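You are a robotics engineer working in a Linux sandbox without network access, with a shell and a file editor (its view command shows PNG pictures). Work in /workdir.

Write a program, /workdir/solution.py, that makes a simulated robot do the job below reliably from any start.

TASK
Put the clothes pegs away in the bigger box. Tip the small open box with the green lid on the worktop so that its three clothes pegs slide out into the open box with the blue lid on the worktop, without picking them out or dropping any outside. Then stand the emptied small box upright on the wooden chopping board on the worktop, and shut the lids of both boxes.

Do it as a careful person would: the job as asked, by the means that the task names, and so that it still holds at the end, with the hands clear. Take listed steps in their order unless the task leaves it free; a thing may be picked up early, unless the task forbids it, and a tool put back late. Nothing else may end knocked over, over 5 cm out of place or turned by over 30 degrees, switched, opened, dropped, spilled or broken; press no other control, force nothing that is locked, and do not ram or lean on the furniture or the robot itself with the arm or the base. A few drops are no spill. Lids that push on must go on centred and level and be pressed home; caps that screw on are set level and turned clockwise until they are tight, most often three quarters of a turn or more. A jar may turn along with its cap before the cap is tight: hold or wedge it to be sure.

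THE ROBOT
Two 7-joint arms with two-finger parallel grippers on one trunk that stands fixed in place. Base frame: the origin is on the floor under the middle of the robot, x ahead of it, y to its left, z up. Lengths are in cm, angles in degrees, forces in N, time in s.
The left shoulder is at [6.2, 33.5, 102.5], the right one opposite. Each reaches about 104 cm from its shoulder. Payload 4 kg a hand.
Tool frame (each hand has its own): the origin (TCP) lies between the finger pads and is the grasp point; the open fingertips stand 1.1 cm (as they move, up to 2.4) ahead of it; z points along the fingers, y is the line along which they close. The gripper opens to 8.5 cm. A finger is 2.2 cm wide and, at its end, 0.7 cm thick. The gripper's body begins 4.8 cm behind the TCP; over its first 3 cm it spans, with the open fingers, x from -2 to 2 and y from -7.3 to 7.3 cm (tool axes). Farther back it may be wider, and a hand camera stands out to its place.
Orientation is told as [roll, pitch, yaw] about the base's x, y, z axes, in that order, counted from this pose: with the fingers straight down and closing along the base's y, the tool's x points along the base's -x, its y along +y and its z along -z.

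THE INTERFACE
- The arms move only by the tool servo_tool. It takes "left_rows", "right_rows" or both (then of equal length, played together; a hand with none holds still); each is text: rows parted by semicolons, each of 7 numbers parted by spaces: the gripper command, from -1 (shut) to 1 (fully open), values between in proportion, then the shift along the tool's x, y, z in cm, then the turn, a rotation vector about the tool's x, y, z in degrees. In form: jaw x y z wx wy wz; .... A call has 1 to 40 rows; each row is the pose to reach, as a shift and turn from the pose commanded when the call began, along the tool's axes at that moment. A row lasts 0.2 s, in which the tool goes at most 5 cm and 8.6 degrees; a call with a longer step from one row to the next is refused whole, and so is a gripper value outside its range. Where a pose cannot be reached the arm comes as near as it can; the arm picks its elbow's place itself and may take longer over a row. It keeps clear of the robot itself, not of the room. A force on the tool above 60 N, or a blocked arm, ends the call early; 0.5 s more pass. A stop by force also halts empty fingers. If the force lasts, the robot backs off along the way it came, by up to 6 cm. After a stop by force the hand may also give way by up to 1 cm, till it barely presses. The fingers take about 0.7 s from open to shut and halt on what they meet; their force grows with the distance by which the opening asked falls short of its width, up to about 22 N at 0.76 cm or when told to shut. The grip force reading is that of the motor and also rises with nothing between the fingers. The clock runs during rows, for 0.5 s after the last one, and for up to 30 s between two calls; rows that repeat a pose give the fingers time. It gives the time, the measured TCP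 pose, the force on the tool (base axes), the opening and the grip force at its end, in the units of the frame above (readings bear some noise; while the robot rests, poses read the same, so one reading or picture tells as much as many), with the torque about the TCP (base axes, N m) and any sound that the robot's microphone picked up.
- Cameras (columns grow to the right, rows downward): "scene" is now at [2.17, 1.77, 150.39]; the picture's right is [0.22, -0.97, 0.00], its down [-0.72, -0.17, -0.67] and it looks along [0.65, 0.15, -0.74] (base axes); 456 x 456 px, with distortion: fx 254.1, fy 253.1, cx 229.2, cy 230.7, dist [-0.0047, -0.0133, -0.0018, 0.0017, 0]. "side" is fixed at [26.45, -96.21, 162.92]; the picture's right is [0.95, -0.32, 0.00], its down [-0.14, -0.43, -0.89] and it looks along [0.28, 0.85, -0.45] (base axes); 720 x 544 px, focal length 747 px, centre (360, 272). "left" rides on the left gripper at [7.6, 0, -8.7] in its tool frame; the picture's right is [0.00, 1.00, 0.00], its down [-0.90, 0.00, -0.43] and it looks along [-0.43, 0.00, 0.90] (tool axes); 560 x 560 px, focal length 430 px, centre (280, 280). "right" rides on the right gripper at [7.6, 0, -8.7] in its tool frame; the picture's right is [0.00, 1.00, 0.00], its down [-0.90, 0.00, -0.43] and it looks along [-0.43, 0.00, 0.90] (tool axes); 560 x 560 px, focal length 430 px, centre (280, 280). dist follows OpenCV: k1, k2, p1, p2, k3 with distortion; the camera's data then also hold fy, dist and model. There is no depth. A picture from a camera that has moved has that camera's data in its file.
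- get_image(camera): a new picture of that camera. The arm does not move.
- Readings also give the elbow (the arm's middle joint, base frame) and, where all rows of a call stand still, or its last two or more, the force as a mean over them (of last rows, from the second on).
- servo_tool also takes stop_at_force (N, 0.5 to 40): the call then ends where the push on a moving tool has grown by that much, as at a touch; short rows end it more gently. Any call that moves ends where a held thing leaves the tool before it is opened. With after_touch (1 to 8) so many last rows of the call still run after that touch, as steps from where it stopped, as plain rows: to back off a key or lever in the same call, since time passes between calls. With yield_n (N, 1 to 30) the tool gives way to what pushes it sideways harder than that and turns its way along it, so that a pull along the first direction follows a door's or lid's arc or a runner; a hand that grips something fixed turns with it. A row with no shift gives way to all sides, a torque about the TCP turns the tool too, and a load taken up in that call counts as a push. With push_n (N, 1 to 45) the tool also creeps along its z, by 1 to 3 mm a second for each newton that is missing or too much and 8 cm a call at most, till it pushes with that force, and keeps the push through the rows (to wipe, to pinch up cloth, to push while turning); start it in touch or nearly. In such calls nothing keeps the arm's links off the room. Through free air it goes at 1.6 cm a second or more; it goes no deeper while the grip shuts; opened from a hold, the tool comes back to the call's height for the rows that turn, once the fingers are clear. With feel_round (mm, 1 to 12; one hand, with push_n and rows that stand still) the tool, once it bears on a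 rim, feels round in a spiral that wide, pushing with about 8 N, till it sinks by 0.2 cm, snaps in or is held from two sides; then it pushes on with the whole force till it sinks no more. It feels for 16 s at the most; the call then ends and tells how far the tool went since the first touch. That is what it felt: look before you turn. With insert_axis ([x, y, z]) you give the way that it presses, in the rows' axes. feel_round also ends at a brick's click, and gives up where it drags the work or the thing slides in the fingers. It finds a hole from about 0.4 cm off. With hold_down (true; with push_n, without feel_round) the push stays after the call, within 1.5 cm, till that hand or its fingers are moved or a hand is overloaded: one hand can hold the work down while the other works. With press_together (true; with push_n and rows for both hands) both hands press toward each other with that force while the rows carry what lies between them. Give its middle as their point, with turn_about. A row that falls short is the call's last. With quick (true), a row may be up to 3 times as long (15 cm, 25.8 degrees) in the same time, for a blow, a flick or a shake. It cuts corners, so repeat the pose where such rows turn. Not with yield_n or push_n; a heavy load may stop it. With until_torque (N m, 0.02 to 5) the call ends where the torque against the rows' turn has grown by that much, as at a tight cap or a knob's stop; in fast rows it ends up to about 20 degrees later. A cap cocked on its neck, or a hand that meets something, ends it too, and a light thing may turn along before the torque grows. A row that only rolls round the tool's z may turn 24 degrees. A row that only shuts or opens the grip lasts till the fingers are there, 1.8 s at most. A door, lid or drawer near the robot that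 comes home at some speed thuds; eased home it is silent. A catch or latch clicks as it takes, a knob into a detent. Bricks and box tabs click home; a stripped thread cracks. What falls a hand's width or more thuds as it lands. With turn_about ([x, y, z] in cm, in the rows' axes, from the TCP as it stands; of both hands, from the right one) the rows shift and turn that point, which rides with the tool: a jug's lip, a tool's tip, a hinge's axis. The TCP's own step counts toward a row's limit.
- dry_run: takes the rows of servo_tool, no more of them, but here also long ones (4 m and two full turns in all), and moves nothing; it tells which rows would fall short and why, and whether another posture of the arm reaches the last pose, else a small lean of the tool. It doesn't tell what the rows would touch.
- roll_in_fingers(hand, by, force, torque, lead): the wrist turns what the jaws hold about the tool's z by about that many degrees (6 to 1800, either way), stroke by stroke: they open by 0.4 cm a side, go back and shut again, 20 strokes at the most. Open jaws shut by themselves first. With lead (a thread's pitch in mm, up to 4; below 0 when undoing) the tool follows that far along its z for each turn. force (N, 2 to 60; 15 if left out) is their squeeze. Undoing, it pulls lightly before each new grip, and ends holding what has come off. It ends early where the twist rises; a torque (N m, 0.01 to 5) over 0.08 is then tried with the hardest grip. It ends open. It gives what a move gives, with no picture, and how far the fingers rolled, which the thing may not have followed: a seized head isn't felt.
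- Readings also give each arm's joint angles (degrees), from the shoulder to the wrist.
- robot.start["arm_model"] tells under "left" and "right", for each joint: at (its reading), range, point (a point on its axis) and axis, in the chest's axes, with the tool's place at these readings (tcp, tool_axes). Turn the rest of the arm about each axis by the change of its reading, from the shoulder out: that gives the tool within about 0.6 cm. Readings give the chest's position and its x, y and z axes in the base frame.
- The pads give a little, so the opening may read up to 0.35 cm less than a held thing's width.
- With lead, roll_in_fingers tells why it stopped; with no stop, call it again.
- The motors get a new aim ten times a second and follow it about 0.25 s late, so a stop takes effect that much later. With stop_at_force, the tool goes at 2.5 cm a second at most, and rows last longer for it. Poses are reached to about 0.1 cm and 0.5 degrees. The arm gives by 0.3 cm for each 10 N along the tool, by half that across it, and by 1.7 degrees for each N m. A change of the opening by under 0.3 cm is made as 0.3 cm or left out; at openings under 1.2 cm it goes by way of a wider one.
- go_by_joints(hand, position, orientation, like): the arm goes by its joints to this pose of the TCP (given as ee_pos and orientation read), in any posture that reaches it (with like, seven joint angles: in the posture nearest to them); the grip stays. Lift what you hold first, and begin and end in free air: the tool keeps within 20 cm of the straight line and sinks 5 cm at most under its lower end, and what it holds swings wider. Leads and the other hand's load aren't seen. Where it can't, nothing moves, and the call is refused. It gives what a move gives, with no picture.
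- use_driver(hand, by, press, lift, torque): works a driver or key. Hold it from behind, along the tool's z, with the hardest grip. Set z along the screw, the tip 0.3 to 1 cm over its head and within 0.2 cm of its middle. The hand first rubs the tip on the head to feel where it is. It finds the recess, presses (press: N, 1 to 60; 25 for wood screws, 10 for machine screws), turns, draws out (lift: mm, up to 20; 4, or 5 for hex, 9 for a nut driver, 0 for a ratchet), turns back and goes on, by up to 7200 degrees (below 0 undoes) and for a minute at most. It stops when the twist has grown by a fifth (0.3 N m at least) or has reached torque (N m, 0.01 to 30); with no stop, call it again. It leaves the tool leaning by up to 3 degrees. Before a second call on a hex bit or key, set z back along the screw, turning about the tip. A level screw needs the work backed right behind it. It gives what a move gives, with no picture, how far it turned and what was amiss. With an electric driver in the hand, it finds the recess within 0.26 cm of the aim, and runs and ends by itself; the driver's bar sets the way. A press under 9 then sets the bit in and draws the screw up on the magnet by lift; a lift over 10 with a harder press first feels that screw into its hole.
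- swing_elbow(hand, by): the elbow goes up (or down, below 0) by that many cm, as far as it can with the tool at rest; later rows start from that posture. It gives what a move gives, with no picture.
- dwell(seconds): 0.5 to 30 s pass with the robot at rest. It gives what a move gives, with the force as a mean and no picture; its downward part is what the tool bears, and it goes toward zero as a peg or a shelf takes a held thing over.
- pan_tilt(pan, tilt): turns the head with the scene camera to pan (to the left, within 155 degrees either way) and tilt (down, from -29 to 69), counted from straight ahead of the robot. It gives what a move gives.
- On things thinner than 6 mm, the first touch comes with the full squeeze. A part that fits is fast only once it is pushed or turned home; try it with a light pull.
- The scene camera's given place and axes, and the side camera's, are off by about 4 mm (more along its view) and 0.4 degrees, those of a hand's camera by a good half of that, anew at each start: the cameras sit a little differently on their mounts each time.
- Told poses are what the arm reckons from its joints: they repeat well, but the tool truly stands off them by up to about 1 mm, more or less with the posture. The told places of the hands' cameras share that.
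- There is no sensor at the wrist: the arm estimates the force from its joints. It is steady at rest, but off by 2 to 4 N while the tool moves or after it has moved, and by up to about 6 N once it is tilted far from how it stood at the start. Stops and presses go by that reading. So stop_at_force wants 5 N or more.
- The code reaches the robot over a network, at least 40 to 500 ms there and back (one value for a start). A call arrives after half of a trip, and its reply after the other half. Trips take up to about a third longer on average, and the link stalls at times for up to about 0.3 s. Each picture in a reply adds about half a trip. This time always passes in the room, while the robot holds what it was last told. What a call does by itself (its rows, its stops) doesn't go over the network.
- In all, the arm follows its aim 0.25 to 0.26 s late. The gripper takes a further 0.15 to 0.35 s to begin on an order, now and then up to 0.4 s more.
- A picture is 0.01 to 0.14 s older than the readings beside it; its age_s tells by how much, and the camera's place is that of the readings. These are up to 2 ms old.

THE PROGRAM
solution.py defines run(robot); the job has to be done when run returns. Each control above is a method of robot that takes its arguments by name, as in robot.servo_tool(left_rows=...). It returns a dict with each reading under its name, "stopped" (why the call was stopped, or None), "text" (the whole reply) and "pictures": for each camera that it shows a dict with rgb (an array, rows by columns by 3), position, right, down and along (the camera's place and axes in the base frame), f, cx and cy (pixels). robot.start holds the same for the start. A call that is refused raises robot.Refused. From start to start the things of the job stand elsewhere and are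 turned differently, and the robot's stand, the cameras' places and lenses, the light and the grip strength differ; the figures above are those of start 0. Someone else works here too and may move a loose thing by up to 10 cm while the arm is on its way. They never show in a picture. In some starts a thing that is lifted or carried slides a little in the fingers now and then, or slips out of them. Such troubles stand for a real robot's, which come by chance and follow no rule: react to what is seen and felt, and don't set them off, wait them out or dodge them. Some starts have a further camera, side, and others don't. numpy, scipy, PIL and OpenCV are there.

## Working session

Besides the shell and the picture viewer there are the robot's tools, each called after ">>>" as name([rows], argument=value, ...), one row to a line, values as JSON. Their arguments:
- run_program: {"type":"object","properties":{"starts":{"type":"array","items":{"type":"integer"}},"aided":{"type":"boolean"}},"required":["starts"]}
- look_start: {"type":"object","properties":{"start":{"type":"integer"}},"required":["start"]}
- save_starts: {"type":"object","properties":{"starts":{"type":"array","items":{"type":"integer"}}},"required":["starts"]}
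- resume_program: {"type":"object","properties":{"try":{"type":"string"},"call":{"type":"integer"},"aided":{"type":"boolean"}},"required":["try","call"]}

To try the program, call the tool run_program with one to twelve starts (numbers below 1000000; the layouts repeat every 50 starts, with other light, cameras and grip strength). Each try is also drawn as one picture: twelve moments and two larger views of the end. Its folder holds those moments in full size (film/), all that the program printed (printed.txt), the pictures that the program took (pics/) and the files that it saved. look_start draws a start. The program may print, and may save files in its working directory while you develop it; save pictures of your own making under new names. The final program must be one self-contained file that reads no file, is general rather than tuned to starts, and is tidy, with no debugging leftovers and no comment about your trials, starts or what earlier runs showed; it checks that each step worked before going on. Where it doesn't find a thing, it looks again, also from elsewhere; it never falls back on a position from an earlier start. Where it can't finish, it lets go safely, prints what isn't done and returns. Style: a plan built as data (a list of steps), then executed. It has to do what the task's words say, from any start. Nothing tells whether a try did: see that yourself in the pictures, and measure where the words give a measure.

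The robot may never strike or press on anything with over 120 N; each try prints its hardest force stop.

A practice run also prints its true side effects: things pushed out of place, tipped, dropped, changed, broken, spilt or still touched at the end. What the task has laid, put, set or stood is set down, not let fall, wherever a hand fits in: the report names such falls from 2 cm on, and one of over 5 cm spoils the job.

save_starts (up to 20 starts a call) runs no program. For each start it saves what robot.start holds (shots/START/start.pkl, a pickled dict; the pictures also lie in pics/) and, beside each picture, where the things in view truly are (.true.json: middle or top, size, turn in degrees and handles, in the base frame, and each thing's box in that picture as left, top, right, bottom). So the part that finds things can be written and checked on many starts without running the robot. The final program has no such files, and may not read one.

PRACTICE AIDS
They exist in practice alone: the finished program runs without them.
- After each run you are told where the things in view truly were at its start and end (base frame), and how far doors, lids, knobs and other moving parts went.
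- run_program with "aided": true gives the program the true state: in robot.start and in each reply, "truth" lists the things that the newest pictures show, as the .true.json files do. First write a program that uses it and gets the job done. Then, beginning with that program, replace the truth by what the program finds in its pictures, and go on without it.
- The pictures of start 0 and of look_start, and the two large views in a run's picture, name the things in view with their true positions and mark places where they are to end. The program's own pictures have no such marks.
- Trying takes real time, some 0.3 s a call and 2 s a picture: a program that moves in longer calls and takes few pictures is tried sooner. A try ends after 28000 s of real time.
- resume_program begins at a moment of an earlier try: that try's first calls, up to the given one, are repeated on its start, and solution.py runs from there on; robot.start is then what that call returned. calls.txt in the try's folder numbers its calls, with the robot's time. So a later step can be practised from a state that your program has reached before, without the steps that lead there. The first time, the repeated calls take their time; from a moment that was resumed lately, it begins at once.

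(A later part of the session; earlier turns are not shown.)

```bash
cd /workdir; cat src/a_base.py src/b_vision.py
```

```text
"""Tip the clothes pegs into the lunch box, stand the small box on the board, shut both lids.

Lengths are in cm and angles in degrees. Poses are 4 x 4 matrices in the robot's base frame.
A box's frame lies at the middle of its underside, x along its length and y toward its hinge.
"""
import heapq
import itertools
import math
from dataclasses import dataclass, replace

import cv2
import numpy as np
from scipy.ndimage import map_coordinates
from scipy.optimize import least_squares
from scipy.spatial.distance import cdist
from scipy.spatial.transform import Rotation

HANDS = ('right', 'left')
WORKTOP = 92.0
BOARD_SIZE = np.array([40.0, 30.0, 1.3])
BOARD_TOP = WORKTOP + BOARD_SIZE[2]
LID_OPEN = 115.0
LID_ANGLES = (0.0, 18.0, 36.0, 55.0, 75.0, 95.0, LID_OPEN)
LID_THICKNESS = 0.36
OPEN, SHUT = 1.0, -1.0


class Setback(Exception):
    """A step did not work out; it may be tried again after a new look."""


# ---------------------------------------------------------------- geometry

def shift(x=0.0, y=0.0, z=0.0):
    pose = np.eye(4)
    pose[:3, 3] = x, y, z
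    return pose


def turn(axis, angle):
    """A turn about the x, y or z axis."""
    i, j = {'x': (1, 2), 'y': (2, 0), 'z': (0, 1)}[axis]
    pose = np.eye(4)
    pose[i, i] = pose[j, j] = math.cos(math.radians(angle))
    pose[j, i] = math.sin(math.radians(angle))
    pose[i, j] = -pose[j, i]
    return pose


def inverse(pose):
    return np.linalg.inv(pose)


def place(pose, points):
    return np.asarray(points, float) @ pose[:3, :3].T + pose[:3, 3]


def rotation_vector(pose):
    return np.degrees(cv2.Rodrigues(np.ascontiguousarray(pose[:3, :3]))[0].ravel())


def from_vectors(position, rotation=(0.0, 0.0, 0.0)):
    pose = shift(*position)
    pose[:3, :3] = cv2.Rodrigues(np.radians(np.asarray(rotation, float)))[0]
    return pose


def gap(a, b):
    """The distance and the angle between two poses."""
    step = inverse(a) @ b
    return np.linalg.norm(step[:3, 3]), np.linalg.norm(rotation_vector(step))


def heading(pose):
    return math.degrees(math.atan2(pose[1, 0], pose[0, 0]))


def wrap(angle):
    return (angle + 180.0) % 360.0 - 180.0


def ramp(value, low, high):
    return np.clip((value - low) / (high - low), 0.0, 1.0)


def grid(*axes):
    return np.stack(np.meshgrid(*axes, indexing='ij'), -1).reshape(-1, len(axes)).astype(float)


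def block_distance(points, half):
    """Signed distance from a block of these half sizes around the origin."""
    over = np.abs(points) - half
    return np.sqrt((np.maximum(over, 0.0) ** 2).sum(-1)) + np.minimum(over.max(-1), 0.0)


def between(poses, step=3.0, swing=7.0):
    """The poses, with more between them so that no step is longer than these limits."""
    dense = [poses[0]]
    for a, b in zip(poses, poses[1:]):
        move = inverse(a) @ b
        along, about = move[:3, 3], rotation_vector(move)
        count = max(1, math.ceil(max(np.linalg.norm(along) / step, np.linalg.norm(about) / swing)))
        dense += [a @ from_vectors(along * i / count, about * i / count) for i in range(1, count + 1)]
    return dense


# ---------------------------------------------------------------- the things of the job

@dataclass(frozen=True)
class Box:
    name: str
    colour: str
    length: float
    width: float
    height: float
    pose: np.ndarray = None
    lid: float = LID_OPEN

    @property
    def position(self):
        return self.pose[:3, 3]

    def hinge(self, angle=None):
        """The lid's frame in the box's: x along the hinge, y across the lid, z out of its top."""
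        angle = self.lid if angle is None else angle
        return shift(0, self.width / 2, self.height + 0.2) @ turn('z', 180) @ turn('x', angle) @ shift(z=0.12)

    def lid_outline(self):
        x, y, tab = self.length / 2 - 0.1, self.width - 0.1, 0.18 * self.length
        return np.array([(-x, 0.1), (x, 0.1), (x, y), (tab, y), (tab, y + 1.0),
                         (-tab, y + 1.0), (-tab, y), (-x, y)])

    def lid_points(self):
        return grid(np.linspace(-0.44, 0.44, 7) * self.length, np.linspace(0.09, 0.91, 5) * self.width, [0])

    def side_distance(self, points):
        """Signed distance from the box's outline seen from above, for points in its frame."""
        return block_distance(points[..., :2], np.array([self.length, self.width]) / 2 - 1.2) - 1.2

    def body_distance(self, points):
        local = place(inverse(self.pose), points)
        side, z = self.side_distance(local), local[..., 2]
        wall = np.hypot(np.maximum(np.abs(side + 0.15) - 0.15, 0), np.maximum(z - self.height, 0))
        return np.minimum(wall, np.hypot(np.maximum(side, 0), np.maximum(z - 0.3, 0)))

    def lid_distance(self, points):
        local = place(inverse(self.pose @ self.hinge() @ shift(y=self.width / 2)), points)
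        plate = block_distance(local, np.array([self.length, self.width, LID_THICKNESS]) / 2)
        tab = block_distance(local, np.array([0.18 * self.length, self.width / 2 + 0.9, LID_THICKNESS / 2]))
        return np.minimum(plate, tab)

    def distance(self, points):
        return np.minimum(self.body_distance(points), self.lid_distance(points))


SMALL_BOX = Box('small box', 'green', 11.0, 8.0, 4.5)
LUNCH_BOX = Box('lunch box', 'blue', 17.0, 12.0, 6.0)


# ---------------------------------------------------------------- seeing

class View:
    """A picture with its camera, and how much each pixel looks like each thing.

    Colours are judged against the worktop's tint, which takes out the camera's colour cast.
    The robot is given as spheres (x, y, z, radius); what it may hide speaks against nothing.
    """

    def __init__(self, picture, robot, tint=None, sideways=None):
        self.axes = np.array([picture['right'], picture['down'], picture['along']], float)
        self.origin = np.array(picture['position'], float) + (sideways or 0.0) * self.axes[0]
        self.doubt = ([0.4, 0.4, 0.6], 0.007) if sideways is None else ([0.03, 0.2, 0.2], 0.003)
        self.focal = np.array([picture['f'], picture.get('fy', picture['f'])], float)
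        self.centre = np.array([picture['cx'], picture['cy']], float) - 0.5
        self.dist = picture.get('dist')
        self.rgb = np.asarray(picture['rgb'], np.float32)
        self.size = np.array(self.rgb.shape[1::-1])
        log = np.log(cv2.GaussianBlur(self.rgb, (0, 0), 0.8) + 6.0)
        red, blue = log[..., 0] - log[..., 1], log[..., 2] - log[..., 1]
        if tint is None:
            worktop = grid(np.arange(45, 75), np.arange(-35, 15), [WORKTOP])
            worktop = worktop[self.project(worktop)[1]]
            tint = [np.median(self.read(c, worktop)[0]) for c in (red, blue)] if len(worktop) else [0.0, -0.2]
        self.tint = tint
        red, blue = red - tint[0], blue - tint[1]
        self.light = log.mean(-1)
        self.colour = {
            'green': np.minimum(ramp(-red, 0.1, 0.22), ramp(-blue, -0.08, 0.1)),
            'blue': ramp(blue - red, 0.2, 0.38),
            'wood': np.minimum(ramp(red, 0.12, 0.22), ramp(-blue, 0.03, 0.15)) * ramp(-red, -0.9, -0.7),
            'peg': ramp(np.maximum(np.abs(blue - red), red), 0.85, 1.0),
        }
        self.hidden = self.silhouette(robot)
        bare = (1 - ramp(blue - red, 0.03, 0.11)) * ramp(self.light, 3.2, 3.7)
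        in_front = np.maximum(self.hidden, np.maximum(self.colour['green'], self.colour['blue']))
        # Greys and blacks say little against a colour, as they may be glare or shade. Greys speak for a milky wall.
        against = (0.15 + 0.85 * bare) * (1 - in_front)
        self.evidence = {name: match - (1 - match) * against for name, match in self.colour.items()}
        # White may look pale blue beside the worktop, so only a deep blue speaks fully for a lid.
        self.evidence['blue'] = np.minimum(self.evidence['blue'], ramp(blue - red, 0.25, 0.7))
        self.evidence['wall'] = (ramp(self.light, 3.2, 3.7) - 2 * bare) * (1 - in_front)

    def silhouette(self, spheres):
        mask = np.zeros(self.rgb.shape[:2], np.float32)
        local = (spheres[:, :3] - self.origin) @ self.axes.T
        for (x, y, depth), radius in zip(local, 1.2 * spheres[:, 3] + 0.5):
            if depth > radius:
                scale = self.focal[0] / depth
                cv2.circle(mask, np.int32(self.centre + scale * np.array([x, y])).tolist(), int(scale * radius), 1.0, -1)
        return mask

    def rays(self, colour):
        """The directions in which the largest patches of a colour are seen."""
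        _, _, stats, centres = cv2.connectedComponentsWithStats((self.colour[colour] > 0.5).astype(np.uint8))
        largest = [i for i in np.argsort(-stats[1:, cv2.CC_STAT_AREA])[:5] + 1 if stats[i, cv2.CC_STAT_AREA] > 40]
        return np.c_[(centres[largest] - self.centre) / self.focal, np.ones(len(largest))] @ self.axes

    def project(self, points):
        """The pixels of points, and whether each lies in the picture."""
        local = (points - self.origin) @ self.axes.T
        flat = local[..., :2] / np.maximum(local[..., 2:], 0.1)
        inside = (local[..., 2] > 1.0) & (np.abs(flat).max(-1) < 1.3)
        if self.dist is not None:
            k1, k2, p1, p2, k3 = self.dist
            x, y = np.moveaxis(np.clip(flat, -1.3, 1.3), -1, 0)
            r = x * x + y * y
            gain = 1 + r * (k1 + r * (k2 + r * k3))
            flat = np.stack([x * gain + 2 * p1 * x * y + p2 * (r + 2 * x * x),
                             y * gain + 2 * p2 * x * y + p1 * (r + 2 * y * y)], -1)
        pixels = flat * self.focal + self.centre
        return pixels, inside & (pixels >= 0).all(-1) & (pixels <= self.size - 1).all(-1)

    def read(self, image, points):
        """An image's values at points in the room (0 out of view), and which are in view."""
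        pixels, inside = self.project(points)
        index = np.rint(pixels * inside[..., None]).astype(int)
        return image[index[..., 1], index[..., 0]] * inside, inside


def sample(image, pixels):
    return map_coordinates(image, [pixels[..., 1], pixels[..., 0]], order=1, mode='nearest')


def finger_offsets(view, tool):
    """How far a hand's camera sits to the right of its told place, by the open fingertips."""
    offsets = np.arange(-24, 24.1, 0.5)
    errors = []
    for side in (-1, 1):
        edge = place(tool, grid(np.linspace(-0.7, 0.3, 9), [4.25 * side], [0.9]))
        inward = view.project(edge)[0][:, None] - side * offsets[:, None] * [1, 0]
        light = sample(view.light, inward)
        rise = light[:, 4:] - light[:, :-4] - 0.5 * (light[:, :-4] - light.min(1)[:, None])
        errors.append(offsets[2:-2][rise.argmax(1)] * ((edge - view.origin) @ view.axes[2]) / view.focal[0])
    left, right = errors
    return list((right - left)[np.abs(left + right) < 0.7] / 2)


def at_spots(spots, points):
    """Points of a thing's frame in the room, with the thing at each (x, y, z, yaw)."""
    cos, sin = np.cos(np.radians(spots[:, 3:])), np.sin(np.radians(spots[:, 3:]))
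    x, y, z = np.transpose(points)
    return np.stack([cos * x - sin * y, sin * x + cos * y, 0 * cos + z], -1) + spots[:, None, :3]


def facing_share(view, middle, normal):
    """How squarely a view looks at flat patches."""
    ray = middle - view.origin
    return np.abs((ray * normal).sum(-1)) / np.linalg.norm(ray, axis=-1) + 0.05


def box_scores(views, box, spots):
    """How well the box fits the views at each spot: its lid's colour on the lid and not around it, and its walls."""
    hinge, size = box.hinge(), np.array([box.length, box.width, 0])
    beside = np.vstack([grid([-0.66, 0.66], [0.25, 0.6, 0.95], [0]), grid([-0.35, 0.35], [-0.2, 1.25], [0])]) * size
    walls = grid([-0.45, -0.15, 0.15, 0.45], [-0.45, 0, 0.45], [0]) * size + [0, 0, box.height / 2]
    lid, beside, walls = (at_spots(spots, points) for points in (place(hinge, box.lid_points()), place(hinge, beside), walls))
    normals = at_spots(spots, [hinge[:3, 2]])[:, 0] - spots[:, :3]
    return sum(facing_share(view, lid.mean(1), normals)
               * (view.read(view.evidence[box.colour], lid)[0].mean(1) - 0.7 * view.read(view.colour[box.colour], beside)[0].mean(1))
               + 0.12 * view.read(view.evidence['wall'], walls)[0].mean(1) for view in views)


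def best_spot(score, spots, step, swing, keep=8):
    """The spot that scores best, climbing in ever finer steps from the best few."""
    around = grid([-1, 0, 1], [-1, 0, 1], [0], [-1, 0, 1]) * [step, step, 0, swing]
    values = score(spots)
    spots = spots[np.argsort(-values)[:keep]]
    for scale in (1.0, 1.0, 0.6, 2.0, 1.5, 1.0, 0.6, 0.6, 0.4, 0.4, 0.25, 0.25, 0.12, 0.12):
        trials = spots[:, None] + around * scale
        values = score(trials.reshape(-1, 4)).reshape(len(spots), -1)
        spots, values = trials[np.arange(len(spots)), values.argmax(1)], values.max(1)
    return spots[values.argmax()], values.max()


def spot_pose(spot):
    return shift(*spot[:3]) @ turn('z', spot[3])


def coverage(views, colour, points):
    """The largest share of these points that one of the views shows in this colour."""
    return max(view.read(view.colour[colour], points)[0].mean() for view in views)


def lid_edges(view, box, reach):
    """Points of the lid's outline (lid frame), with the pixels and normals of the edges seen there."""
    lid = box.pose @ box.hinge()
    eye = place(inverse(lid), view.origin)
    corners = box.lid_outline()
    points, ahead = [], []
    for a, b in zip(corners, np.roll(corners, -1, 0)):
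        length = np.linalg.norm(b - a)
        along = (b - a) / length
        shows_rim = (eye[:2] - a) @ [along[1], -along[0]] > 0
        face = np.sign(eye[2]) * LID_THICKNESS / 2 * (-1 if shows_rim else 1)
        for distance in np.arange(0.5, length - 0.4, 0.4):
            points.append([*(a + along * distance), face])
            ahead.append([*along, 0])
    points = np.array(points)
    pixels, inside = view.project(place(lid, points))
    tangent = view.project(place(lid, points + 0.1 * np.array(ahead)))[0] - pixels
    normals = np.sign(eye[2]) * tangent[:, ::-1] * [-1, 1] / (np.linalg.norm(tangent, axis=1)[:, None] + 1e-9)
    span = max(3.0, reach * view.focal[0] / np.linalg.norm(eye))
    offsets = np.arange(-span - 2, span + 2.01, 0.5)
    lines = pixels[:, None] + offsets[:, None] * normals[:, None]
    match = sample(view.colour[box.colour], lines)
    index = np.cumsum(match - 0.5, 1).argmax(1)
    found = pixels + offsets[index, None] * normals
    across = found[:, None] + np.arange(-3.25, 3.3, 0.5)[:, None] * normals[:, None]
    match = sample(view.colour[box.colour], across)
    colours = np.stack([sample(view.rgb[..., c], across) for c in range(3)], -1)
    contrast = colours[:, :2].mean(1) - colours[:, -2:].mean(1)
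    share = ((colours - colours[:, -2:].mean(1)[:, None]) * contrast[:, None]).sum(-1)
    share = np.clip(share / ((contrast ** 2).sum(-1)[:, None] + 1e-9), 0, 1)
    found += (0.5 * share.sum(1) - 3.5)[:, None] * normals
    good = (inside & (np.abs(offsets[index]) <= span) & (match[:, 2] > 0.5) & (match[:, -2] < 0.5)
            & (sample(view.hidden, across[:, -1]) < 0.5) & (found > 4).all(1) & (found < view.size - 5).all(1))
    return points[good], found[good], normals[good]


def lid_shares(view, box, offset=(0.0, 0.0, 0.0)):
    """How much of the lid a view shows in its colour, and how much is plainly missing. Grazing views count little."""
    lid = box.pose @ box.hinge()
    evidence = view.read(view.evidence[box.colour], place(lid, box.lid_points()) + offset @ view.axes)[0]
    share = facing_share(view, lid[:3, 3], lid[:3, 2])
    return share * np.maximum(evidence, 0).mean(), share * ramp(share, 0.15, 0.5) * (evidence < -0.5).mean()


@dataclass
class Fit:
    """A box laid on the views: how many edge points agree with it, and its lid's shares summed over the views."""
    box: Box
    support: float
    shown: float
    missing: float

    @property
    def sound(self):
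        return self.support > 15 and self.missing < 0.22 * self.shown


def fit_lid(views, box, moved, spreads, reaches=(1.5, 0.8, 0.4)):
    """Lay the lid's outline on its edges in the views.

    moved(values) gives the box changed by values of about the size of spreads. Each view may be a little out of line.
    """
    count = len(spreads)
    slack = [view.doubt[0] + view.doubt[1] * np.linalg.norm(view.origin - box.position) for view in views]
    scale = np.concatenate([spreads, *slack])
    values = np.zeros(len(scale))
    for reach in reaches:
        edges = [lid_edges(view, moved(values[:count] * scale[:count]), reach) for view in views]

        def errors(trial):
            sized = trial * scale
            changed = moved(sized[:count])
            lid = changed.pose @ changed.hinge()
            return np.concatenate([
                ((view.project(place(lid, points) + offset @ view.axes)[0] - found) * normals).sum(1)
                for view, offset, (points, found, normals) in zip(views, sized[count:].reshape(-1, 3), edges)])

        def softened(trial):
            error = errors(trial)
            return np.r_[np.sign(error) * np.sqrt(np.log1p(error ** 2)), trial]

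        values = least_squares(softened, values, max_nfev=25).x
    box = moved(values[:count] * scale[:count])
    offsets = (values * scale)[count:].reshape(-1, 3)
    shown, missing = np.sum([lid_shares(view, box, offset) for view, offset in zip(views, offsets)], 0)
    return Fit(box, np.exp(-errors(values) ** 2).sum() - 0.5 * values @ values, shown, missing)


def fit_standing(views, box, spread, lid_spread):
    def moved(v):
        return replace(box, pose=shift(*v[:2]) @ box.pose @ turn('z', v[2]), lid=box.lid + v[3])
    return fit_lid(views, box, moved, [spread, spread, 5 * spread, lid_spread])


def surprise(known, spots, lid):
    """What speaks against a box being so far from how it was last known."""
    if known.pose is None:
        return 0.0
    return (0.15 * ramp(np.abs(wrap(spots[:, 3] - heading(known.pose))), 40, 120) + 0.1 * ramp(abs(lid - known.lid), 10, 40)
            + 0.1 * ramp(np.linalg.norm(spots[:, :3] - known.position, axis=1), 11, 20))


def box_fits(views, box, levels, angles, room):
    """Fits of the box, standing anywhere in the front of the worktop, to the patches of its lid's colour."""
    rays = [(view.origin, ray) for view in views for ray in view.rays(box.colour) if ray[2] < -0.05]
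    rough = []
    for level, angle in itertools.product(levels, angles if rays else ()):
        trial, yaws = replace(box, lid=angle), grid([0], [0], [level], np.arange(0, 360, 12))
        middles = at_spots(yaws, place(trial.hinge(), [(0, box.width / 2, 0)]))[:, 0]
        spots = np.vstack([yaws + np.c_[origin[:2] + ray[:2] * (middles[0, 2] - origin[2]) / ray[2] - middles[:, :2], 0 * yaws[:, 2:]]
                           for origin, ray in rays])

        def score(spots, trial=trial):
            return box_scores(views, trial, spots) - surprise(box, spots, trial.lid) - 9 * ~room.bears(spots[:, :3])

        spot, value = best_spot(score, spots, 2.5, 12.0)
        rough.append((value, replace(trial, pose=spot_pose(spot))))
    rough.sort(key=lambda entry: -entry[0])
    return [fit_standing(views, trial, 3.0, 0.4 if len(angles) == 1 else 10.0) for value, trial in rough[:3] if value > 0]


def find_box(views, box, levels, angles, room):
    """The box as the views show it, or None. If it has a pose, it is taken to be there unless it looks otherwise."""
    def merit(fit):
        spot = np.array([[*fit.box.position, heading(fit.box.pose)]])
        score = fit.shown - fit.missing + box_scores(views, fit.box, spot) - 3 * surprise(box, spot, fit.box.lid)
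        return fit.support + 50 * score[0]

    fits = [(merit(fit), fit.shown > 0.2, fit.box) for fit in box_fits(views, box, levels, angles, room) if fit.sound]
    if box.pose is not None:
        fit = fit_standing(views, replace(box, lid=angles[0]), 0.4, 0.4) if len(angles) == 1 else fit_standing(views, box, 0.4, 4.0)
        # A box is looked for far away only if it is seen to have gone.
        fits = [entry for entry in fits if fit.missing > 0.1 or gap(entry[2].pose, box.pose)[0] < 16]
        # A glimpse of the lid does not tell where a box is, but it does tell that it has stayed.
        if fit.sound:
            fits.append((1.15 * merit(fit) + 10, True, fit.box if fit.shown > 0.2 or fit.support > 40 else box))
    _, sure, best = max(fits, key=lambda entry: entry[0], default=(0, False, None))
    return best if sure else None


def peg_share(view, box):
    """The share of a box's floor that the view shows in a peg's strong colour, leaving out what the lid hides."""
    floor = place(box.pose, grid(np.linspace(-1, 1, 40) * (box.length / 2 - 0.7),
                                 np.linspace(-1, 1, 30) * (box.width / 2 - 0.6), [1.0]))
    sight = (view.origin - floor) / np.linalg.norm(view.origin - floor, axis=1)[:, None]
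    unhidden = box.lid_distance(floor + np.arange(22)[:, None, None] * sight).min(0) > 1.0
    return (view.read(view.colour['peg'], floor)[0] * unhidden).mean()


def find_edge(views):
    """The x of the worktop's front edge: the last sharp line, going in, that runs across the views."""
    xs, ys = np.arange(24, 52, 0.25), np.arange(-35, 16, 1.0)
    lines = []
    for view in views:
        light, inside = view.read(view.light, grid(xs, ys, [WORKTOP]).reshape(len(xs), len(ys), 3))
        inside = inside.all(0)
        if inside.sum() >= 15:
            change = np.abs(np.median((light[3:] - light[:-3])[:, inside], axis=1))
            lines += list(xs[1:-2][change > 0.1][-1:])
    return float(np.median(lines)) if lines else None


def find_board(views, known=None):
    """The board's pose, or None. It is taken to be where it was known unless it looks otherwise."""
    points = grid(np.linspace(-0.47, 0.47, 13), np.linspace(-0.46, 0.46, 10), [1]) * BOARD_SIZE
    beside = np.vstack([grid([-0.55, 0.55], np.linspace(-0.4, 0.4, 5), [0.5]),
                        grid(np.linspace(-0.4, 0.4, 6), [-0.57, 0.57], [0.5])]) * BOARD_SIZE

    def score(spots):
        return sum(view.read(view.evidence['wood'], at_spots(spots, points))[0].mean(1)
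                   - 0.5 * view.read(view.colour['wood'], at_spots(spots, beside))[0].mean(1) for view in views)

    spot, value = best_spot(score, grid(np.arange(35, 90, 5), np.arange(-60, 70, 5), [WORKTOP], np.arange(0, 180, 15)), 5.0, 15.0)
    unmoved = known is not None and score(np.array([[*known[:3, 3], heading(known)]]))[0] > 0.9 * value
    pose = known if unmoved else spot_pose(spot)
    return pose if value > 0.5 and coverage(views, 'wood', place(pose, points)) > 0.25 else None
```

```bash
cd /workdir; cat src/c_robot.py
```

```text
# ---------------------------------------------------------------- shapes and the room

POINT_AHEAD = np.array([[0, 0, 1, 0], [0, -1, 0, 0], [1, 0, 0, 0], [0, 0, 0, 1]], float)
POINT_DOWN = np.diag([-1.0, 1.0, -1.0, 1.0])


def pointing(position, yaw, pitch, roll=0.0):
    """A tool pose that points along yaw and down by pitch, with the camera on top."""
    return shift(*position) @ turn('z', yaw) @ turn('y', pitch) @ turn('x', roll) @ POINT_AHEAD


def rod(a, b, radius, spacing=1.3):
    """A row of spheres (x, y, z, radius) from a to b."""
    count = math.ceil(np.linalg.norm(np.subtract(a, b)) / spacing) + 1
    return np.c_[np.linspace(a, b, count), np.full(count, radius)]


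def moved_shape(pose, shape):
    return np.c_[place(pose, shape[:, :3]), shape[:, 3]]


def hand_shape(jaw):
    """The hand as spheres in its tool frame."""
    parts = [rod((0, 0, -10.5), (0, 0, -31), 4.1, 2.6), rod((0, -1.5, -7), (0, 1.5, -7), 2.4, 3),
             rod((6.2, -3, -15.4), (6.2, 3, -15.4), 2.1, 2), rod((8.1, 0, -9.7), (4, 0, -11.6), 2.0, 2)]
    parts += [rod((-4.0, y, -9), (-4.0, y, -11), 1.3, 2) for y in (-1, 1)]
    share = (jaw + 1) / 2
    joints = (share * np.array([(4.75, 0.6), (4.9, -2.4), (6.5, -3.4), (6.4, -8.2)])
              + (1 - share) * np.array([(0.35, 1.9), (0.7, -1.4), (2.3, -2.2), (5.6, -6.2)]))
    for x, side, (link, radius) in itertools.product((-0.65, 0.65), (-1, 1), enumerate((0.5, 0.8, 0.9))):
        (y0, z0), (y1, z1) = joints[link:link + 2]
        parts.append(rod((x, side * y0, z0), (x, side * y1, z1), radius, 1.6))
    return np.vstack(parts)


SLIM_HAND = hand_shape(OPEN)[::3]
LINK_SPHERES = 18
LOW_ELBOW = WORKTOP + 22


def box_shape(box):
    """A box with its lid as spheres in its own frame."""
    x, y = box.length / 2 - 0.4, box.width / 2 - 0.4
    loops = [[(-x, -y, z), (x, -y, z), (x, y, z), (-x, y, z)] for z in (0.5, box.height - 0.4)]
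    loops.append(place(box.hinge(), np.c_[box.lid_outline(), np.zeros(8)]))
    return np.vstack([rod(loop[i - 1], loop[i], 0.35, 2.0)[1:] for loop in loops for i in range(len(loop))])


# Blocks to keep out of, as corners; x counts from the worktop's front edge.
FURNITURE = np.array([
    [(-2, -200, 0), (200, 200, WORKTOP)],       # worktop
    [(24.5, -200, 136.5), (200, 200, 300)],     # wall cupboards
    [(20.5, -200, 145), (200, 200, 156)],       # their handles
    [(17, -78, 117), (28, -50, 140)],           # hanging towel
    [(66, -200, 0), (200, 200, 300)],           # wall
], float)
BACK_ROW = np.array([
    [(41, -51, 0), (60, -26, 105)],             # mug
    [(49, -14, 0), (60, 6, 101)],               # fruit
    [(43, 7, 0), (70, 40, 119)],                # kettle
    [(58, -80, 0), (70, 40, 135)],              # bottle, tap and socket
], float)
# The robot's own stand, mast and head, and the bounds of the room that it has, in the base frame.
STAND = np.array([
    [(-30, -60, 0), (20, 60, 92)],
    [(-6, -4, 0), (4, 4, 143)],
    [(-7, -8, 143), (7, 8, 162)],
    [(-200, -200, 0), (-25, 200, 300)],
    [(-200, -200, 0), (200, -88, 300)],
    [(-200, 88, 0), (200, 200, 300)],
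], float)


def blocks_distance(points, blocks):
    return np.min([block_distance(points - (low + high) / 2, (high - low) / 2) for low, high in blocks], 0)


@dataclass
class Room:
    """What the arms have to keep clear of. Distances have the safety margins taken off."""
    edge: float = 30.0
    board: np.ndarray = None
    small: Box = None
    lunch: Box = None

    def back_distance(self, points):
        return blocks_distance(points - [self.edge, 0, 0], BACK_ROW)

    def distance(self, points):
        distance = np.minimum(blocks_distance(points - [self.edge, 0, 0], FURNITURE), blocks_distance(points, STAND))
        if self.board is not None:
            half = BOARD_SIZE * [0.5, 0.5, 1] + [1, 1, 0]
            distance = np.minimum(distance, block_distance(place(inverse(self.board), points), half))
        for box in (self.small, self.lunch):
            if box is not None:
                distance = np.minimum(distance, box.distance(points) - 0.6)
        return distance

    def clearance(self, shape, poses):
        """The least gap between a shape at these poses and the room."""
        points = np.stack([place(pose, shape[:, :3]) for pose in poses])
        return (self.distance(points) - shape[:, 3]).min()

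    def crowding(self, shape, poses):
        """How deep a shape at these poses gets into the back of the worktop, where other things stand."""
        points = np.stack([place(pose, shape[:, :3]) for pose in poses])
        return max(0.0, (shape[:, 3] - self.back_distance(points)).max())

    def bears(self, points):
        """Whether a box could stand at each point: on the board, or on the worktop before its back row."""
        over_board = block_distance(place(inverse(self.board), points)[:, :2], BOARD_SIZE[:2] / 2)
        on_worktop = (over_board > -2) & (np.abs(points[:, 0] - self.edge - 26) < 27)
        return np.where(points[:, 2] > WORKTOP + 0.5, over_board < 2, on_worktop)

    def on_board(self, box, margin):
        corners = place(inverse(self.board) @ box.pose, grid([-0.5, 0.5], [-0.5, 0.5], [0]) * [box.length, box.width, 0])
        return bool((np.abs(corners[:, :2]) < BOARD_SIZE[:2] / 2 - margin).all())


# ---------------------------------------------------------------- the arms

class Arm:
    """One arm: its kinematics, its readings and the calls that move it."""

    def __init__(self, robot, readings, name):
        self.robot, self.readings, self.name = robot, readings, name
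        self.outward = 1 if name == 'left' else -1
        self.clicks = 0
        self.jaw = float(np.clip(self.width / 4.25 - 1, SHUT, OPEN))
        model = readings['arm_model'][name]
        chest = shift(*readings['chest position'])
        chest[:3, :3] = np.transpose(readings['chest axes'])
        self.rest = np.array(model['at'], float)
        self.low, self.high = np.array(model['range'], float).T
        self.points = place(chest, model['point'])
        self.axes = np.array(model['axis']) @ chest[:3, :3].T
        self.axes /= np.linalg.norm(self.axes, axis=1)[:, None]
        self.skews = np.cross(np.eye(3), self.axes[:, None])
        self.tool = shift(*model['tcp'])
        self.tool[:3, :3] = Rotation.from_matrix(np.transpose(model['tool_axes'])).as_matrix()
        self.tool = chest @ self.tool

    @property
    def pose(self):
        pose = shift(*self.readings[self.name + '_ee_pos'])
        pose[:3, :3] = Rotation.from_euler('xyz', self.readings[self.name + '_orientation'], degrees=True).as_matrix()
        return pose @ POINT_DOWN

    @property
    def joints(self):
        return np.array(self.readings[self.name + '_joint angles'], float)

    @property
    def width(self):
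        return self.readings[self.name + '_width']

    @property
    def elbow_height(self):
        return self.readings[self.name + '_elbow'][2]

    def holds(self, widths):
        return widths[0] < self.width < widths[1]

    def chain(self, joints):
        """The tool's pose, and a point on and the direction of each joint's axis."""
        angle = np.radians(joints - self.rest)[:, None, None]
        links = np.tile(np.eye(4), (7, 1, 1))
        links[:, :3, :3] += np.sin(angle) * self.skews + (1 - np.cos(angle)) * (self.skews @ self.skews)
        links[:, :3, 3] = self.points - np.einsum('nij,nj->ni', links[:, :3, :3], self.points)
        for i in range(1, 7):
            links[i] = links[i - 1] @ links[i]
        points = np.einsum('nij,nj->ni', links[:, :3, :3], self.points) + links[:, :3, 3]
        return links[-1] @ self.tool, points, np.einsum('nij,nj->ni', links[:, :3, :3], self.axes)

    def shape(self, joints, hand=None):
        """The upper arm and forearm, and the hand if its shape is given, as spheres in the room."""
        tool, points, _ = self.chain(joints)
        shares = np.linspace(0.2, 1, LINK_SPHERES // 2)[:, None]
        links = np.vstack([points[a] + shares * (points[b] - points[a]) for a, b in ((1, 3), (3, 5))])
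        links = np.c_[links, np.repeat([6.5, 5.4], len(shares))]
        return links if hand is None else np.vstack([links, moved_shape(tool, hand)])

    def solve(self, pose, joints, fixed=None, rounds=12):
        """Joint angles near the given ones that put the tool at the pose, limits aside; or None."""
        for _ in range(rounds):
            tool, points, axes = self.chain(joints)
            error = np.r_[pose[:3, 3] - tool[:3, 3], 30 * np.radians(rotation_vector(pose[:3, :3] @ tool[:3, :3].T))]
            if error @ error < 0.01:
                return joints
            lever = tool[:3, 3] - points
            rates = np.hstack([axes[:, [1, 2, 0]] * lever[:, [2, 0, 1]] - axes[:, [2, 0, 1]] * lever[:, [1, 2, 0]], 30 * axes])
            if fixed is not None:
                rates[fixed] = 0.0
            change = np.degrees(rates @ np.linalg.solve(rates.T @ rates + 2 * np.eye(6), error))
            joints = joints + change * min(1.0, 25 / np.abs(change).max())
        return None

    def slack(self, joints):
        return np.minimum(joints - self.low, self.high - joints).min()

    def postures(self, pose):
        """Elbow-up postures for a pose, with the elbow more or less far out and the wrist either way."""
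        for swing in (0, -25, -50, -75, 25):
            joints = self.solve(pose, np.array([10.0, 35, swing, 95, -90, -60, 0]), fixed=2, rounds=40)
            if joints is not None:
                flipped = self.solve(pose, joints * [1, 1, 1, 1, 1, -1, 1] + [0, 0, 0, 0, 180, 0, 180])
                yield from (wrap(q) for q in (joints, flipped) if q is not None and self.slack(wrap(q)) > 6)

    def track(self, poses, joints):
        """The postures in which the arm would follow the poses, or None if it could not."""
        path, least = [], min(5.0, self.slack(joints) - 1)
        for pose in between(poses, 4.0, 10.0):
            solved = self.solve(pose, joints)
            if solved is None or self.slack(solved) < least or np.abs(solved - joints).max() > 32:
                return None
            joints = solved
            path.append(joints)

    def servo(self, steps, **options):
        rows = ';'.join(' '.join(f'{value:.3f}' for value in (self.jaw, *step[:3, 3], *rotation_vector(step)))
                        for step in steps)
        reply = self.robot.servo_tool(**{self.name + '_rows': rows}, **options)
        self.readings.update(reply)
        self.clicks += any('heard' in line and 'click' in line for line in reply['text'].splitlines())
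        return reply

    def follow(self, poses, step=3.0, swing=7.0, force=None):
        """Move through the poses. With force, stop at a touch and tell whether there was one.

        With its wrist nearly straight the arm may drop its elbow, so it then goes bit by bit and lifts it again.
        """
        rows = between([self.pose, *poses], step, swing)[1:]
        path = self.track([self.pose, *poses], self.joints)
        wary = force is None and (path is None or np.abs(path[:, 5]).min() < 25)
        count = 6 if wary else 40
        options = {} if force is None else {'stop_at_force': force}
        for first in range(0, len(rows), count):
            origin, part, elbow = inverse(self.pose), rows[first:first + count], self.elbow_height
            stopped = self.servo([origin @ row for row in part], **options)['stopped']
            if stopped and force is not None:
                return True
            distance, angle = gap(self.pose, part[-1])
            if wary and self.elbow_height < min(LOW_ELBOW, elbow - 3):
                self.readings.update(self.robot.swing_elbow(hand=self.name, by=LOW_ELBOW + 8 - self.elbow_height))
            if stopped or distance > 1.2 or angle > 4.0:
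                raise Setback(f'the {self.name} arm stopped short ({stopped or "out of reach"})')
        return False

    def retrace(self, poses, **pace):
        """Go back through the poses, from the nearest one to the first."""
        nearest = int(np.argmin([np.dot(gap(self.pose, pose), (1, 0.2)) for pose in poses]))
        self.follow(poses[nearest::-1], **pace)

    def grip(self, jaw):
        self.jaw = jaw
        self.servo([np.eye(4)] * 3)

    def swing(self, postures):
        """Go through the postures by the joints, in hops short enough to keep to the checked way."""
        for goal in postures:
            start = self.joints
            count = math.ceil(np.max(np.abs(goal - start) / [35, 35, 45, 45, 70, 45, 120]))
            for hop in range(1, count + 1):
                joints = start + (goal - start) * hop / count
                pose = self.chain(joints)[0]
                angles = Rotation.from_matrix((pose @ POINT_DOWN)[:3, :3]).as_euler('xyz', degrees=True)
                self.readings.update(self.robot.go_by_joints(
                    hand=self.name, position=pose[:3, 3].tolist(), orientation=angles.tolist(), like=joints.tolist()))
                if self.readings['stopped']:
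                    raise Setback(f'the {self.name} arm was stopped ({self.readings["stopped"]})')
```

```bash
cd /workdir; cat src/d_plan.py; cat build.sh dev.sh summ.py lg.sh
```

```text
# ---------------------------------------------------------------- ways of doing each thing

LIP = np.array([0.0, -SMALL_BOX.width / 2, SMALL_BOX.height])
POUR_ROLLS = (0, 30, 55, 75, 90, 100, 110, 120, 130)
END_APPROACH = ((-5.1, 8), (-5.1, 1.2), (0, 0))
SIDESTEPS = ((0, 0), (0, 4), (-4, 0), (0, -4), (-4, 4), (-4, -4), (4, 0), (-7, 0), (0, 7), (0, -7))
DETOURS = ((0, 0, 0.5), (0, -14, 0.9), (0, 14, 0.9), (8, 0, 0.1), (-8, -16, 0.9), (-8, 16, 0.9), (0, 0, 1.0))
LID_HANDOVER = 35.0
AJAR = -0.3
PINCH_WIDTHS = (0.08, 1.0)
BOX_WIDTHS = (7.6, 8.15)


@dataclass
class Way:
    """One way for a hand to do a thing: the tool poses that it would go through."""
    cost: float
    poses: list
    hands: tuple = HANDS
    detail: object = None

    def __lt__(self, other):
        return self.cost < other.cost


def facing(side):
    """Turns the small box so that its lid is on the hand's left (side 1) or right (side -1)."""
    return turn('z', 90 - 90 * side)


def end_grip(side):
    """The tool's pose in the small box's frame when the fingers span the box from one end."""
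    return facing(side) @ pointing((-3.35, 0, 2.1), 0, 23)


def end_approach(box, side):
    """Tool poses that lead to the end grip: a high one, one to look from, and the grip itself."""
    start, tool = box.pose @ facing(side), end_grip(1)
    return [start @ shift(x, 0, z) @ tool for x, z in END_APPROACH]


def loaded_shape(box, grip, jaw=OPEN):
    """The hand with the box in it, in the tool frame; grip is the tool's pose in the box's frame."""
    return np.vstack([hand_shape(jaw), moved_shape(inverse(grip), box_shape(box))])


def clear_way(stops, gaps, patience):
    """A short way from the first posture to the second by way of others, or None.

    gaps(postures) tells the room to spare in several respects. Each may be less than 3 cm only near an end where it is so.
    """
    spare = gaps(stops)
    margins = np.minimum(3.0, spare - 0.3)
    usable = [1, *np.flatnonzero(spare[2:].min(1) > 1.5) + 2]
    weighted = stops * [1, 1, 0.6, 1, 0.5, 0.7, 0.25]
    lengths = cdist(weighted, weighted) + 10
    queue, reached = [(0.0, 0.0, [0])], set()
    while queue and patience:
        _, length, way = heapq.heappop(queue)
        last = way[-1]
        if last in reached:
            continue
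        if last:
            patience -= 1
            line = np.linspace(*stops[way[-2:]], 3 + int(lengths[way[-2], last] / 5))
            needed = np.linspace(*margins[way[-2:]], len(line))
            if (gaps(line[2::4]) < needed[2::4]).any() or (gaps(line) < needed).any():
                continue
        if last == 1:
            return list(stops[way[1:]])
        reached.add(last)
        for stop in usable:
            so_far = length + lengths[last, stop]
            heapq.heappush(queue, (so_far + 1.5 * lengths[stop, 1] * (stop != 1), so_far, [*way, stop]))
    return None


def way_out(room, shape, start):
    """Poses that bring a held thing from under whatever hangs over it."""
    for x, y in SIDESTEPS:
        poses = [start, shift(z=2) @ start, shift(x, y, 2) @ start] if x or y else [start]
        rise = between([shift(z=1) @ poses[-1], shift(z=14) @ poses[-1]], 1.5)
        if room.clearance(shape, between(poses, 1.0)[1:] + rise) > -0.1 and room.clearance(shape, rise[2:]) > 0.5:
            return poses
    return [start]


def carry_routes(room, shape, start, goal, pivot, spin=None):
    """Clear ways up, across and down for a held thing that only turns about the vertical.

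    Each is as low as it can be. A detour shifts the way's middle and tells the share of the turn made by then.
    """
    out = way_out(room, shape, start)
    floor = min(start[2, 3], goal[2, 3])
    start, goal = out[-1] @ pivot, goal @ pivot
    spin = heading(goal @ inverse(start)) if spin is None else spin
    for x, y, early in DETOURS:
        across = []
        for share in np.linspace(0, 1, 5):
            pose = turn('z', np.interp(share, (0, 0.5, 1), (0, early, 1)) * spin) @ start
            pose[:3, 3] = (1 - share) * start[:3, 3] + share * goal[:3, 3] + (1 - abs(2 * share - 1)) * np.array([x, y, 0])
            across.append(pose @ inverse(pivot))
        for lift in (3, 5, 7, 9, 12, 15, 18, 21, 24):
            raised = [shift(z=max(0.0, floor + lift - pose[2, 3])) @ pose for pose in across]
            dense = between(raised, 2.5, 10)
            if room.clearance(shape[::4], dense[::3]) > 0.9 and room.clearance(shape, dense) > 0.9:
                ends = between([across[0], raised[0]], 1.5)[1:] + between([raised[-1], across[-1]], 1.5)[:-1]
                if room.clearance(shape, ends) > -0.1:
                    yield [*out[1:], *raised, across[-1]]
                break


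def tipped(side, yaw, slope, roll):
    """The small box's pose with its lip at the origin, rolled over the lip, its far end sloping down."""
    return (turn('z', yaw) @ turn('y', slope * min(1.0, roll / 55)) @ turn('x', side * roll)
            @ facing(side) @ shift(*-LIP))


def lowest_lip(lunch, shape, poses, places):
    """How low the lip can sink over each place, for each of these poses of the shape about the lip."""
    points = np.stack([place(pose, shape[:, :3]) for pose in poses])[None] + places[:, None, None]
    height = np.full(points.shape[:2], 30.0)
    for _ in range(9):
        raised = points + height[..., None, None] * [0, 0, 1]
        room = np.minimum(lunch.distance(raised), raised[..., 2] - WORKTOP) - shape[:, 3]
        height -= np.minimum(1.15 * (room.min(-1) - 1.0), 12.0)
    return height


def pours(room, small, side, grip, rolls=POUR_ROLLS):
    """Ways to tip the small box over the lunch box: low, and with the pegs landing far from its walls."""
    lunch = room.lunch
    shape = loaded_shape(small, grip)
    places = place(lunch.pose, grid(np.arange(-5, 5.1, 0.5), np.arange(-4, 4.1, 0.5), [0]))
    ways = []
    for yaw, slope in itertools.product(range(-90, 91, 10), (4, 12, 22)):
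        landing = place(turn('z', yaw), grid([-2.5 + 0.1 * slope, 5.5 + 0.13 * slope], [-0.5 * side, -5.5 * side], [0]))
        margin = -lunch.side_distance(place(inverse(lunch.pose), places[:, None] + landing)).max(1) - 0.3
        good = np.argsort(-margin)[:32:2]
        good = good[margin[good] > 0.6]
        if not len(good):
            continue
        tools = [tipped(side, yaw, slope, roll) @ grip for roll in rolls]
        height = lowest_lip(lunch, shape[::2], [tools[5], tools[-1]], places[good]).max(1)
        best = good[np.argmin(np.maximum(height, 8) - 2.5 * margin[good])]
        heights = np.maximum(lowest_lip(lunch, shape, tools, places[best][None])[0], 6.5)
        heights = np.maximum.accumulate(heights[::-1])[::-1]
        poses = [shift(*places[best]) @ shift(z=z) @ tool for z, tool in zip(heights, tools)]
        if replace(room, small=None).clearance(shape, between(poses, 2.0, 10)) > 0:
            ways.append(Way(max(heights[5], 8) - 2.5 * margin[best] + 0.06 * slope + 0.01 * abs(yaw)
                            + 0.7 * room.crowding(shape, poses), poses, detail=(side, yaw, slope, round(float(margin[best]), 1))))
    return sorted(ways)


def rim_grips(box):
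    """The tool's poses in a box's frame when the fingers pinch one of its free walls from above."""
    x, y, z = box.length / 2 - 0.14, box.width / 2 - 0.14, box.height + 0.5
    return [pointing(position, yaw, 90) for position, yaw in
            (((0, -y, z), 0), ((0, -y, z), 180), ((-x, -0.7, z), -90), ((x, -0.7, z), -90))]


def rim_moves(room, goal):
    """Ways to move the small box by its rim to another pose."""
    small, rest = room.small, replace(room, small=None)
    spin = wrap(heading(goal) - heading(small.pose))
    for grip, turned in itertools.product(rim_grips(small), (spin, spin - math.copysign(360, spin))):
        start, end = small.pose @ grip, goal @ grip
        down, up = ([shift(z=z) @ pose for z in (6, 3, 0)] for pose in (start, end))
        if abs(turned) > 230 or rest.clearance(hand_shape(AJAR), down + up) < 0:
            continue
        routes = carry_routes(rest, loaded_shape(small, grip, AJAR), start, end, inverse(grip), turned)
        for route in itertools.islice(routes, 2):
            yield Way(0.01 * abs(turned) + 0.2 * abs(grip[0, 3]), [*down, *route, up[0]], detail=grip)


def free_stands(room, side, yaw):
    """Poses on the worktop, the nearest first, where the small box has room for the end grip."""
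    rest, shape = replace(room, small=None), loaded_shape(room.small, end_grip(side))
    spots = grid(room.edge + np.arange(11, 30, 3), np.arange(-24, 25, 3), [WORKTOP])
    for spot in spots[np.argsort(np.linalg.norm(spots - room.small.position, axis=1))]:
        box = replace(room.small, pose=shift(*spot) @ turn('z', yaw) @ facing(side))
        if replace(rest, board=None).distance(box.position + [0, 0, 9]) < 6:
            continue
        poses = [shift(0, y, 0.5) @ pose for pose in end_approach(box, side) for y in (-1.5, 1.5)]
        if rest.clearance(shape, poses) > 0.3 and not rest.crowding(shape, poses):
            yield box.pose


def board_stands(room, small, side):
    """Poses for the small box on the board with what they cost, the middle of the board first."""
    stands = []
    for x, y, yaw in grid([0, -3, -6, 3], [0, -3, -6, -9, 3], range(-45, 76, 15)):
        pose = shift(*room.board[:2, 3], BOARD_TOP) @ shift(x, y) @ turn('z', yaw) @ facing(side)
        if room.on_board(replace(small, pose=pose), 2.0):
            stands.append((0.6 * math.hypot(x, y) + 0.02 * abs(yaw - 15), pose))
    return sorted(stands, key=lambda stand: stand[0])


def lid_pinch(box, end, slant):
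    """Tool poses that pinch a lid's corner from one end of the box and turn the lid most of the way."""
    corner = shift(end * (box.length / 2 - 1.5), box.width - 1.3, 0)
    tool = corner @ turn('y', 90 - 90 * -end) @ turn('z', -slant) @ turn('x', -90) @ POINT_AHEAD
    arc = [box.pose @ box.hinge(angle) @ tool for angle in np.linspace(box.lid, LID_HANDOVER, 12)]
    return [arc[0] @ shift(z=-9), arc[0] @ shift(z=-4), *arc, arc[-1] @ shift(z=-6)]


def lid_pinches(room):
    rest, shape = replace(room, small=None), hand_shape(AJAR)
    for end, slant in itertools.product((-1, 1), (20, 30, 45, 60, 75)):
        poses = lid_pinch(room.small, end, slant)
        if rest.clearance(shape, poses) > 0.5:
            yield Way(0.02 * slant + room.crowding(shape, poses), poses)


def lid_push(box, attitude):
    """Tool poses in which the shut fingertips lead a lid down, and the lid's angle at each.

    The side of the fingers takes the lid by its edge until the lid has come round under their tips.
    """
    hinge = box.pose @ box.hinge(0) @ shift(z=-0.12)
    turned = inverse(hinge) @ attitude
    turned[:3, 3] = 0
    wrist = math.degrees(math.atan2(-turned[2, 2], -turned[1, 2]))
    angles = [box.lid + 12, *np.linspace(box.lid + 4, 0, 2 + int(box.lid / 7))]
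    poses = []
    for angle, spare in zip(angles, [0.7] + [0] * len(angles)):
        _, back, out = turn('x', min(angle, wrist))[:3, :3].T
        edge = place(turn('x', angle), (0, box.width + 0.9, 0.3))
        depth = 1.0 + 1.4 * ramp(wrist - angle, 0, 30)
        tip = edge - depth * back + (spare + np.abs(out @ turned[:3, :3]) @ [1.1, 0.7, 0.5]) * out
        poses.append(hinge @ shift(*tip) @ turned @ shift(z=-1.9))
    return poses, np.minimum(angles, box.lid), wrist


def lid_pushes(room, box):
    shape = hand_shape(SHUT)
    knuckles = shape[shape[:, 2] < -0.9]
    rest = replace(room, **{'small' if box.colour == SMALL_BOX.colour else 'lunch': None})
    for yaw, pitch, roll in grid(range(-75, 76, 15), (32, 40, 50, 62, 76), (0, -35, 35, -70, 70)):
        attitude = pointing((0, 0, 0), yaw, pitch, roll)
        poses, angles, wrist = lid_push(box, attitude)
        if wrist < min(box.lid + 12, 36):
            continue
        entry = shift(z=max(2.0, 0.3 * box.width - 0.03 * wrist)) @ poses[0] @ shift(z=-5)
        path = [entry, *poses, shift(z=4) @ poses[-1] @ shift(z=-3)]
        if rest.clearance(shape, path[::3]) < 0.5:
            continue
        spare = min((replace(box, lid=angle).distance(place(pose, knuckles[:, :3])) - knuckles[:, 3]).min()
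                    for pose, angle in list(zip(poses, angles))[1::2])
        if spare > 0.0:
            yield Way(0.12 * max(0, min(box.lid, 88) - wrist) + 0.04 * max(0, wrist - 115) + 0.01 * abs(roll)
                      + 0.03 * max(0, 60 - pitch) + 3 * max(0, 0.7 - spare) + room.crowding(shape, path[::3]), path)


cd /workdir && cat src/[a-z]_*.py > prog.py
cd /workdir && sh build.sh && cat prog.py wrap.py > solution.py
import sys,glob,re
import numpy as np
for d in sorted(glob.glob(f'/workdir/runs/{sys.argv[1]}*'),key=lambda d:int(d.split('start')[-1])):
    t=open(d+'/log.txt',errors='replace').read();o=[]
    errs=[];dq=0
    for l in t.split('\n'):
        b=re.sub(r' +',' ',l[13:]).strip();n=l[1:4].strip()
        if b.startswith('way'): o.append(re.sub(r'way (\w+) .*?(\w+ lid|rim|box|elsewhere) (\w)\w+ (c\S+) yaw (\S+) pitch (\S+).*',r'\1/\2:\3 \4 y\5 p\6',b))
        elif b.startswith('carry'): o.append(re.sub(r'carry .* (lunch box|board|down) (.*) \S+s$',r'\1 \2',b))
        elif b.startswith(('SETBACK','servo REF','joints REF')) or 'Error' in b: o.append(f'\n   !![{n}] '+b[:150]+'\n  ')
        elif b.startswith('peg share') and float(b.split()[-1])>0.003: o.append(b)
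        elif b.startswith('ELBOW'): o.append(f'[{n}]ELBOW')
        elif b.startswith('locate False'): o.append(f'[{n}]MOVED')
        if 'heard' in b: o.append(f'[{n}]'+b.split('heard:')[1].strip())
        m=re.search(r'ERR \[ *(\S+) +(\S+) *\] (\S+) lid (\S+)',b)
        if m:
            e=[float(x) if x!='None' else 0 for x in m.groups()];errs.append(e)
            if np.hypot(*e[:2])>0.8 or abs(e[2])>3 or abs(e[3])>4: o.append(f'\n   ??[{n}] '+b[:110]+'\n  ')
        m=re.match(r'grip \[(.*?)\] \[(.*?)\]',b)
        if m:
            p,r=(np.array(x.split(),float) for x in m.groups())
            if np.linalg.norm(p)>0.7 or np.linalg.norm(r)>3: o.append(f'[{n}]grip{p}{r}')
        if b.startswith('servo') and 'REF' not in b:
            F=np.array(re.search(r'F \[(.*?)\]',b).group(1).split(),float)
            if np.linalg.norm(F)>9: o.append(f'[{n}]F{np.linalg.norm(F):.0f}')
            m=re.search(r'dq (\S+)',b).group(1)
            if m=='None' or float(m)>10: o.append(f'[{n}]dq{m}')
    e=np.abs(errs).max(0) if errs else ''
    print(d.split('/')[-1],' | '.join(o),'maxerr',e)
# usage: lg.sh RUN [pattern]
for d in /workdir/runs/$1; do echo "== $d"; grep -aE "${2:-STEP|SETBACK|REFUSED|way|carry|locate|grip |peg share|stopped|heard|Error|board}" $d/log.txt | sed -E 's/\{.stop_at_force.: ([0-9]+)\}/sf\1/; s/ +/ /g; s/: the force on the tool changed//' | cut -c1-${W:-170}; done
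```

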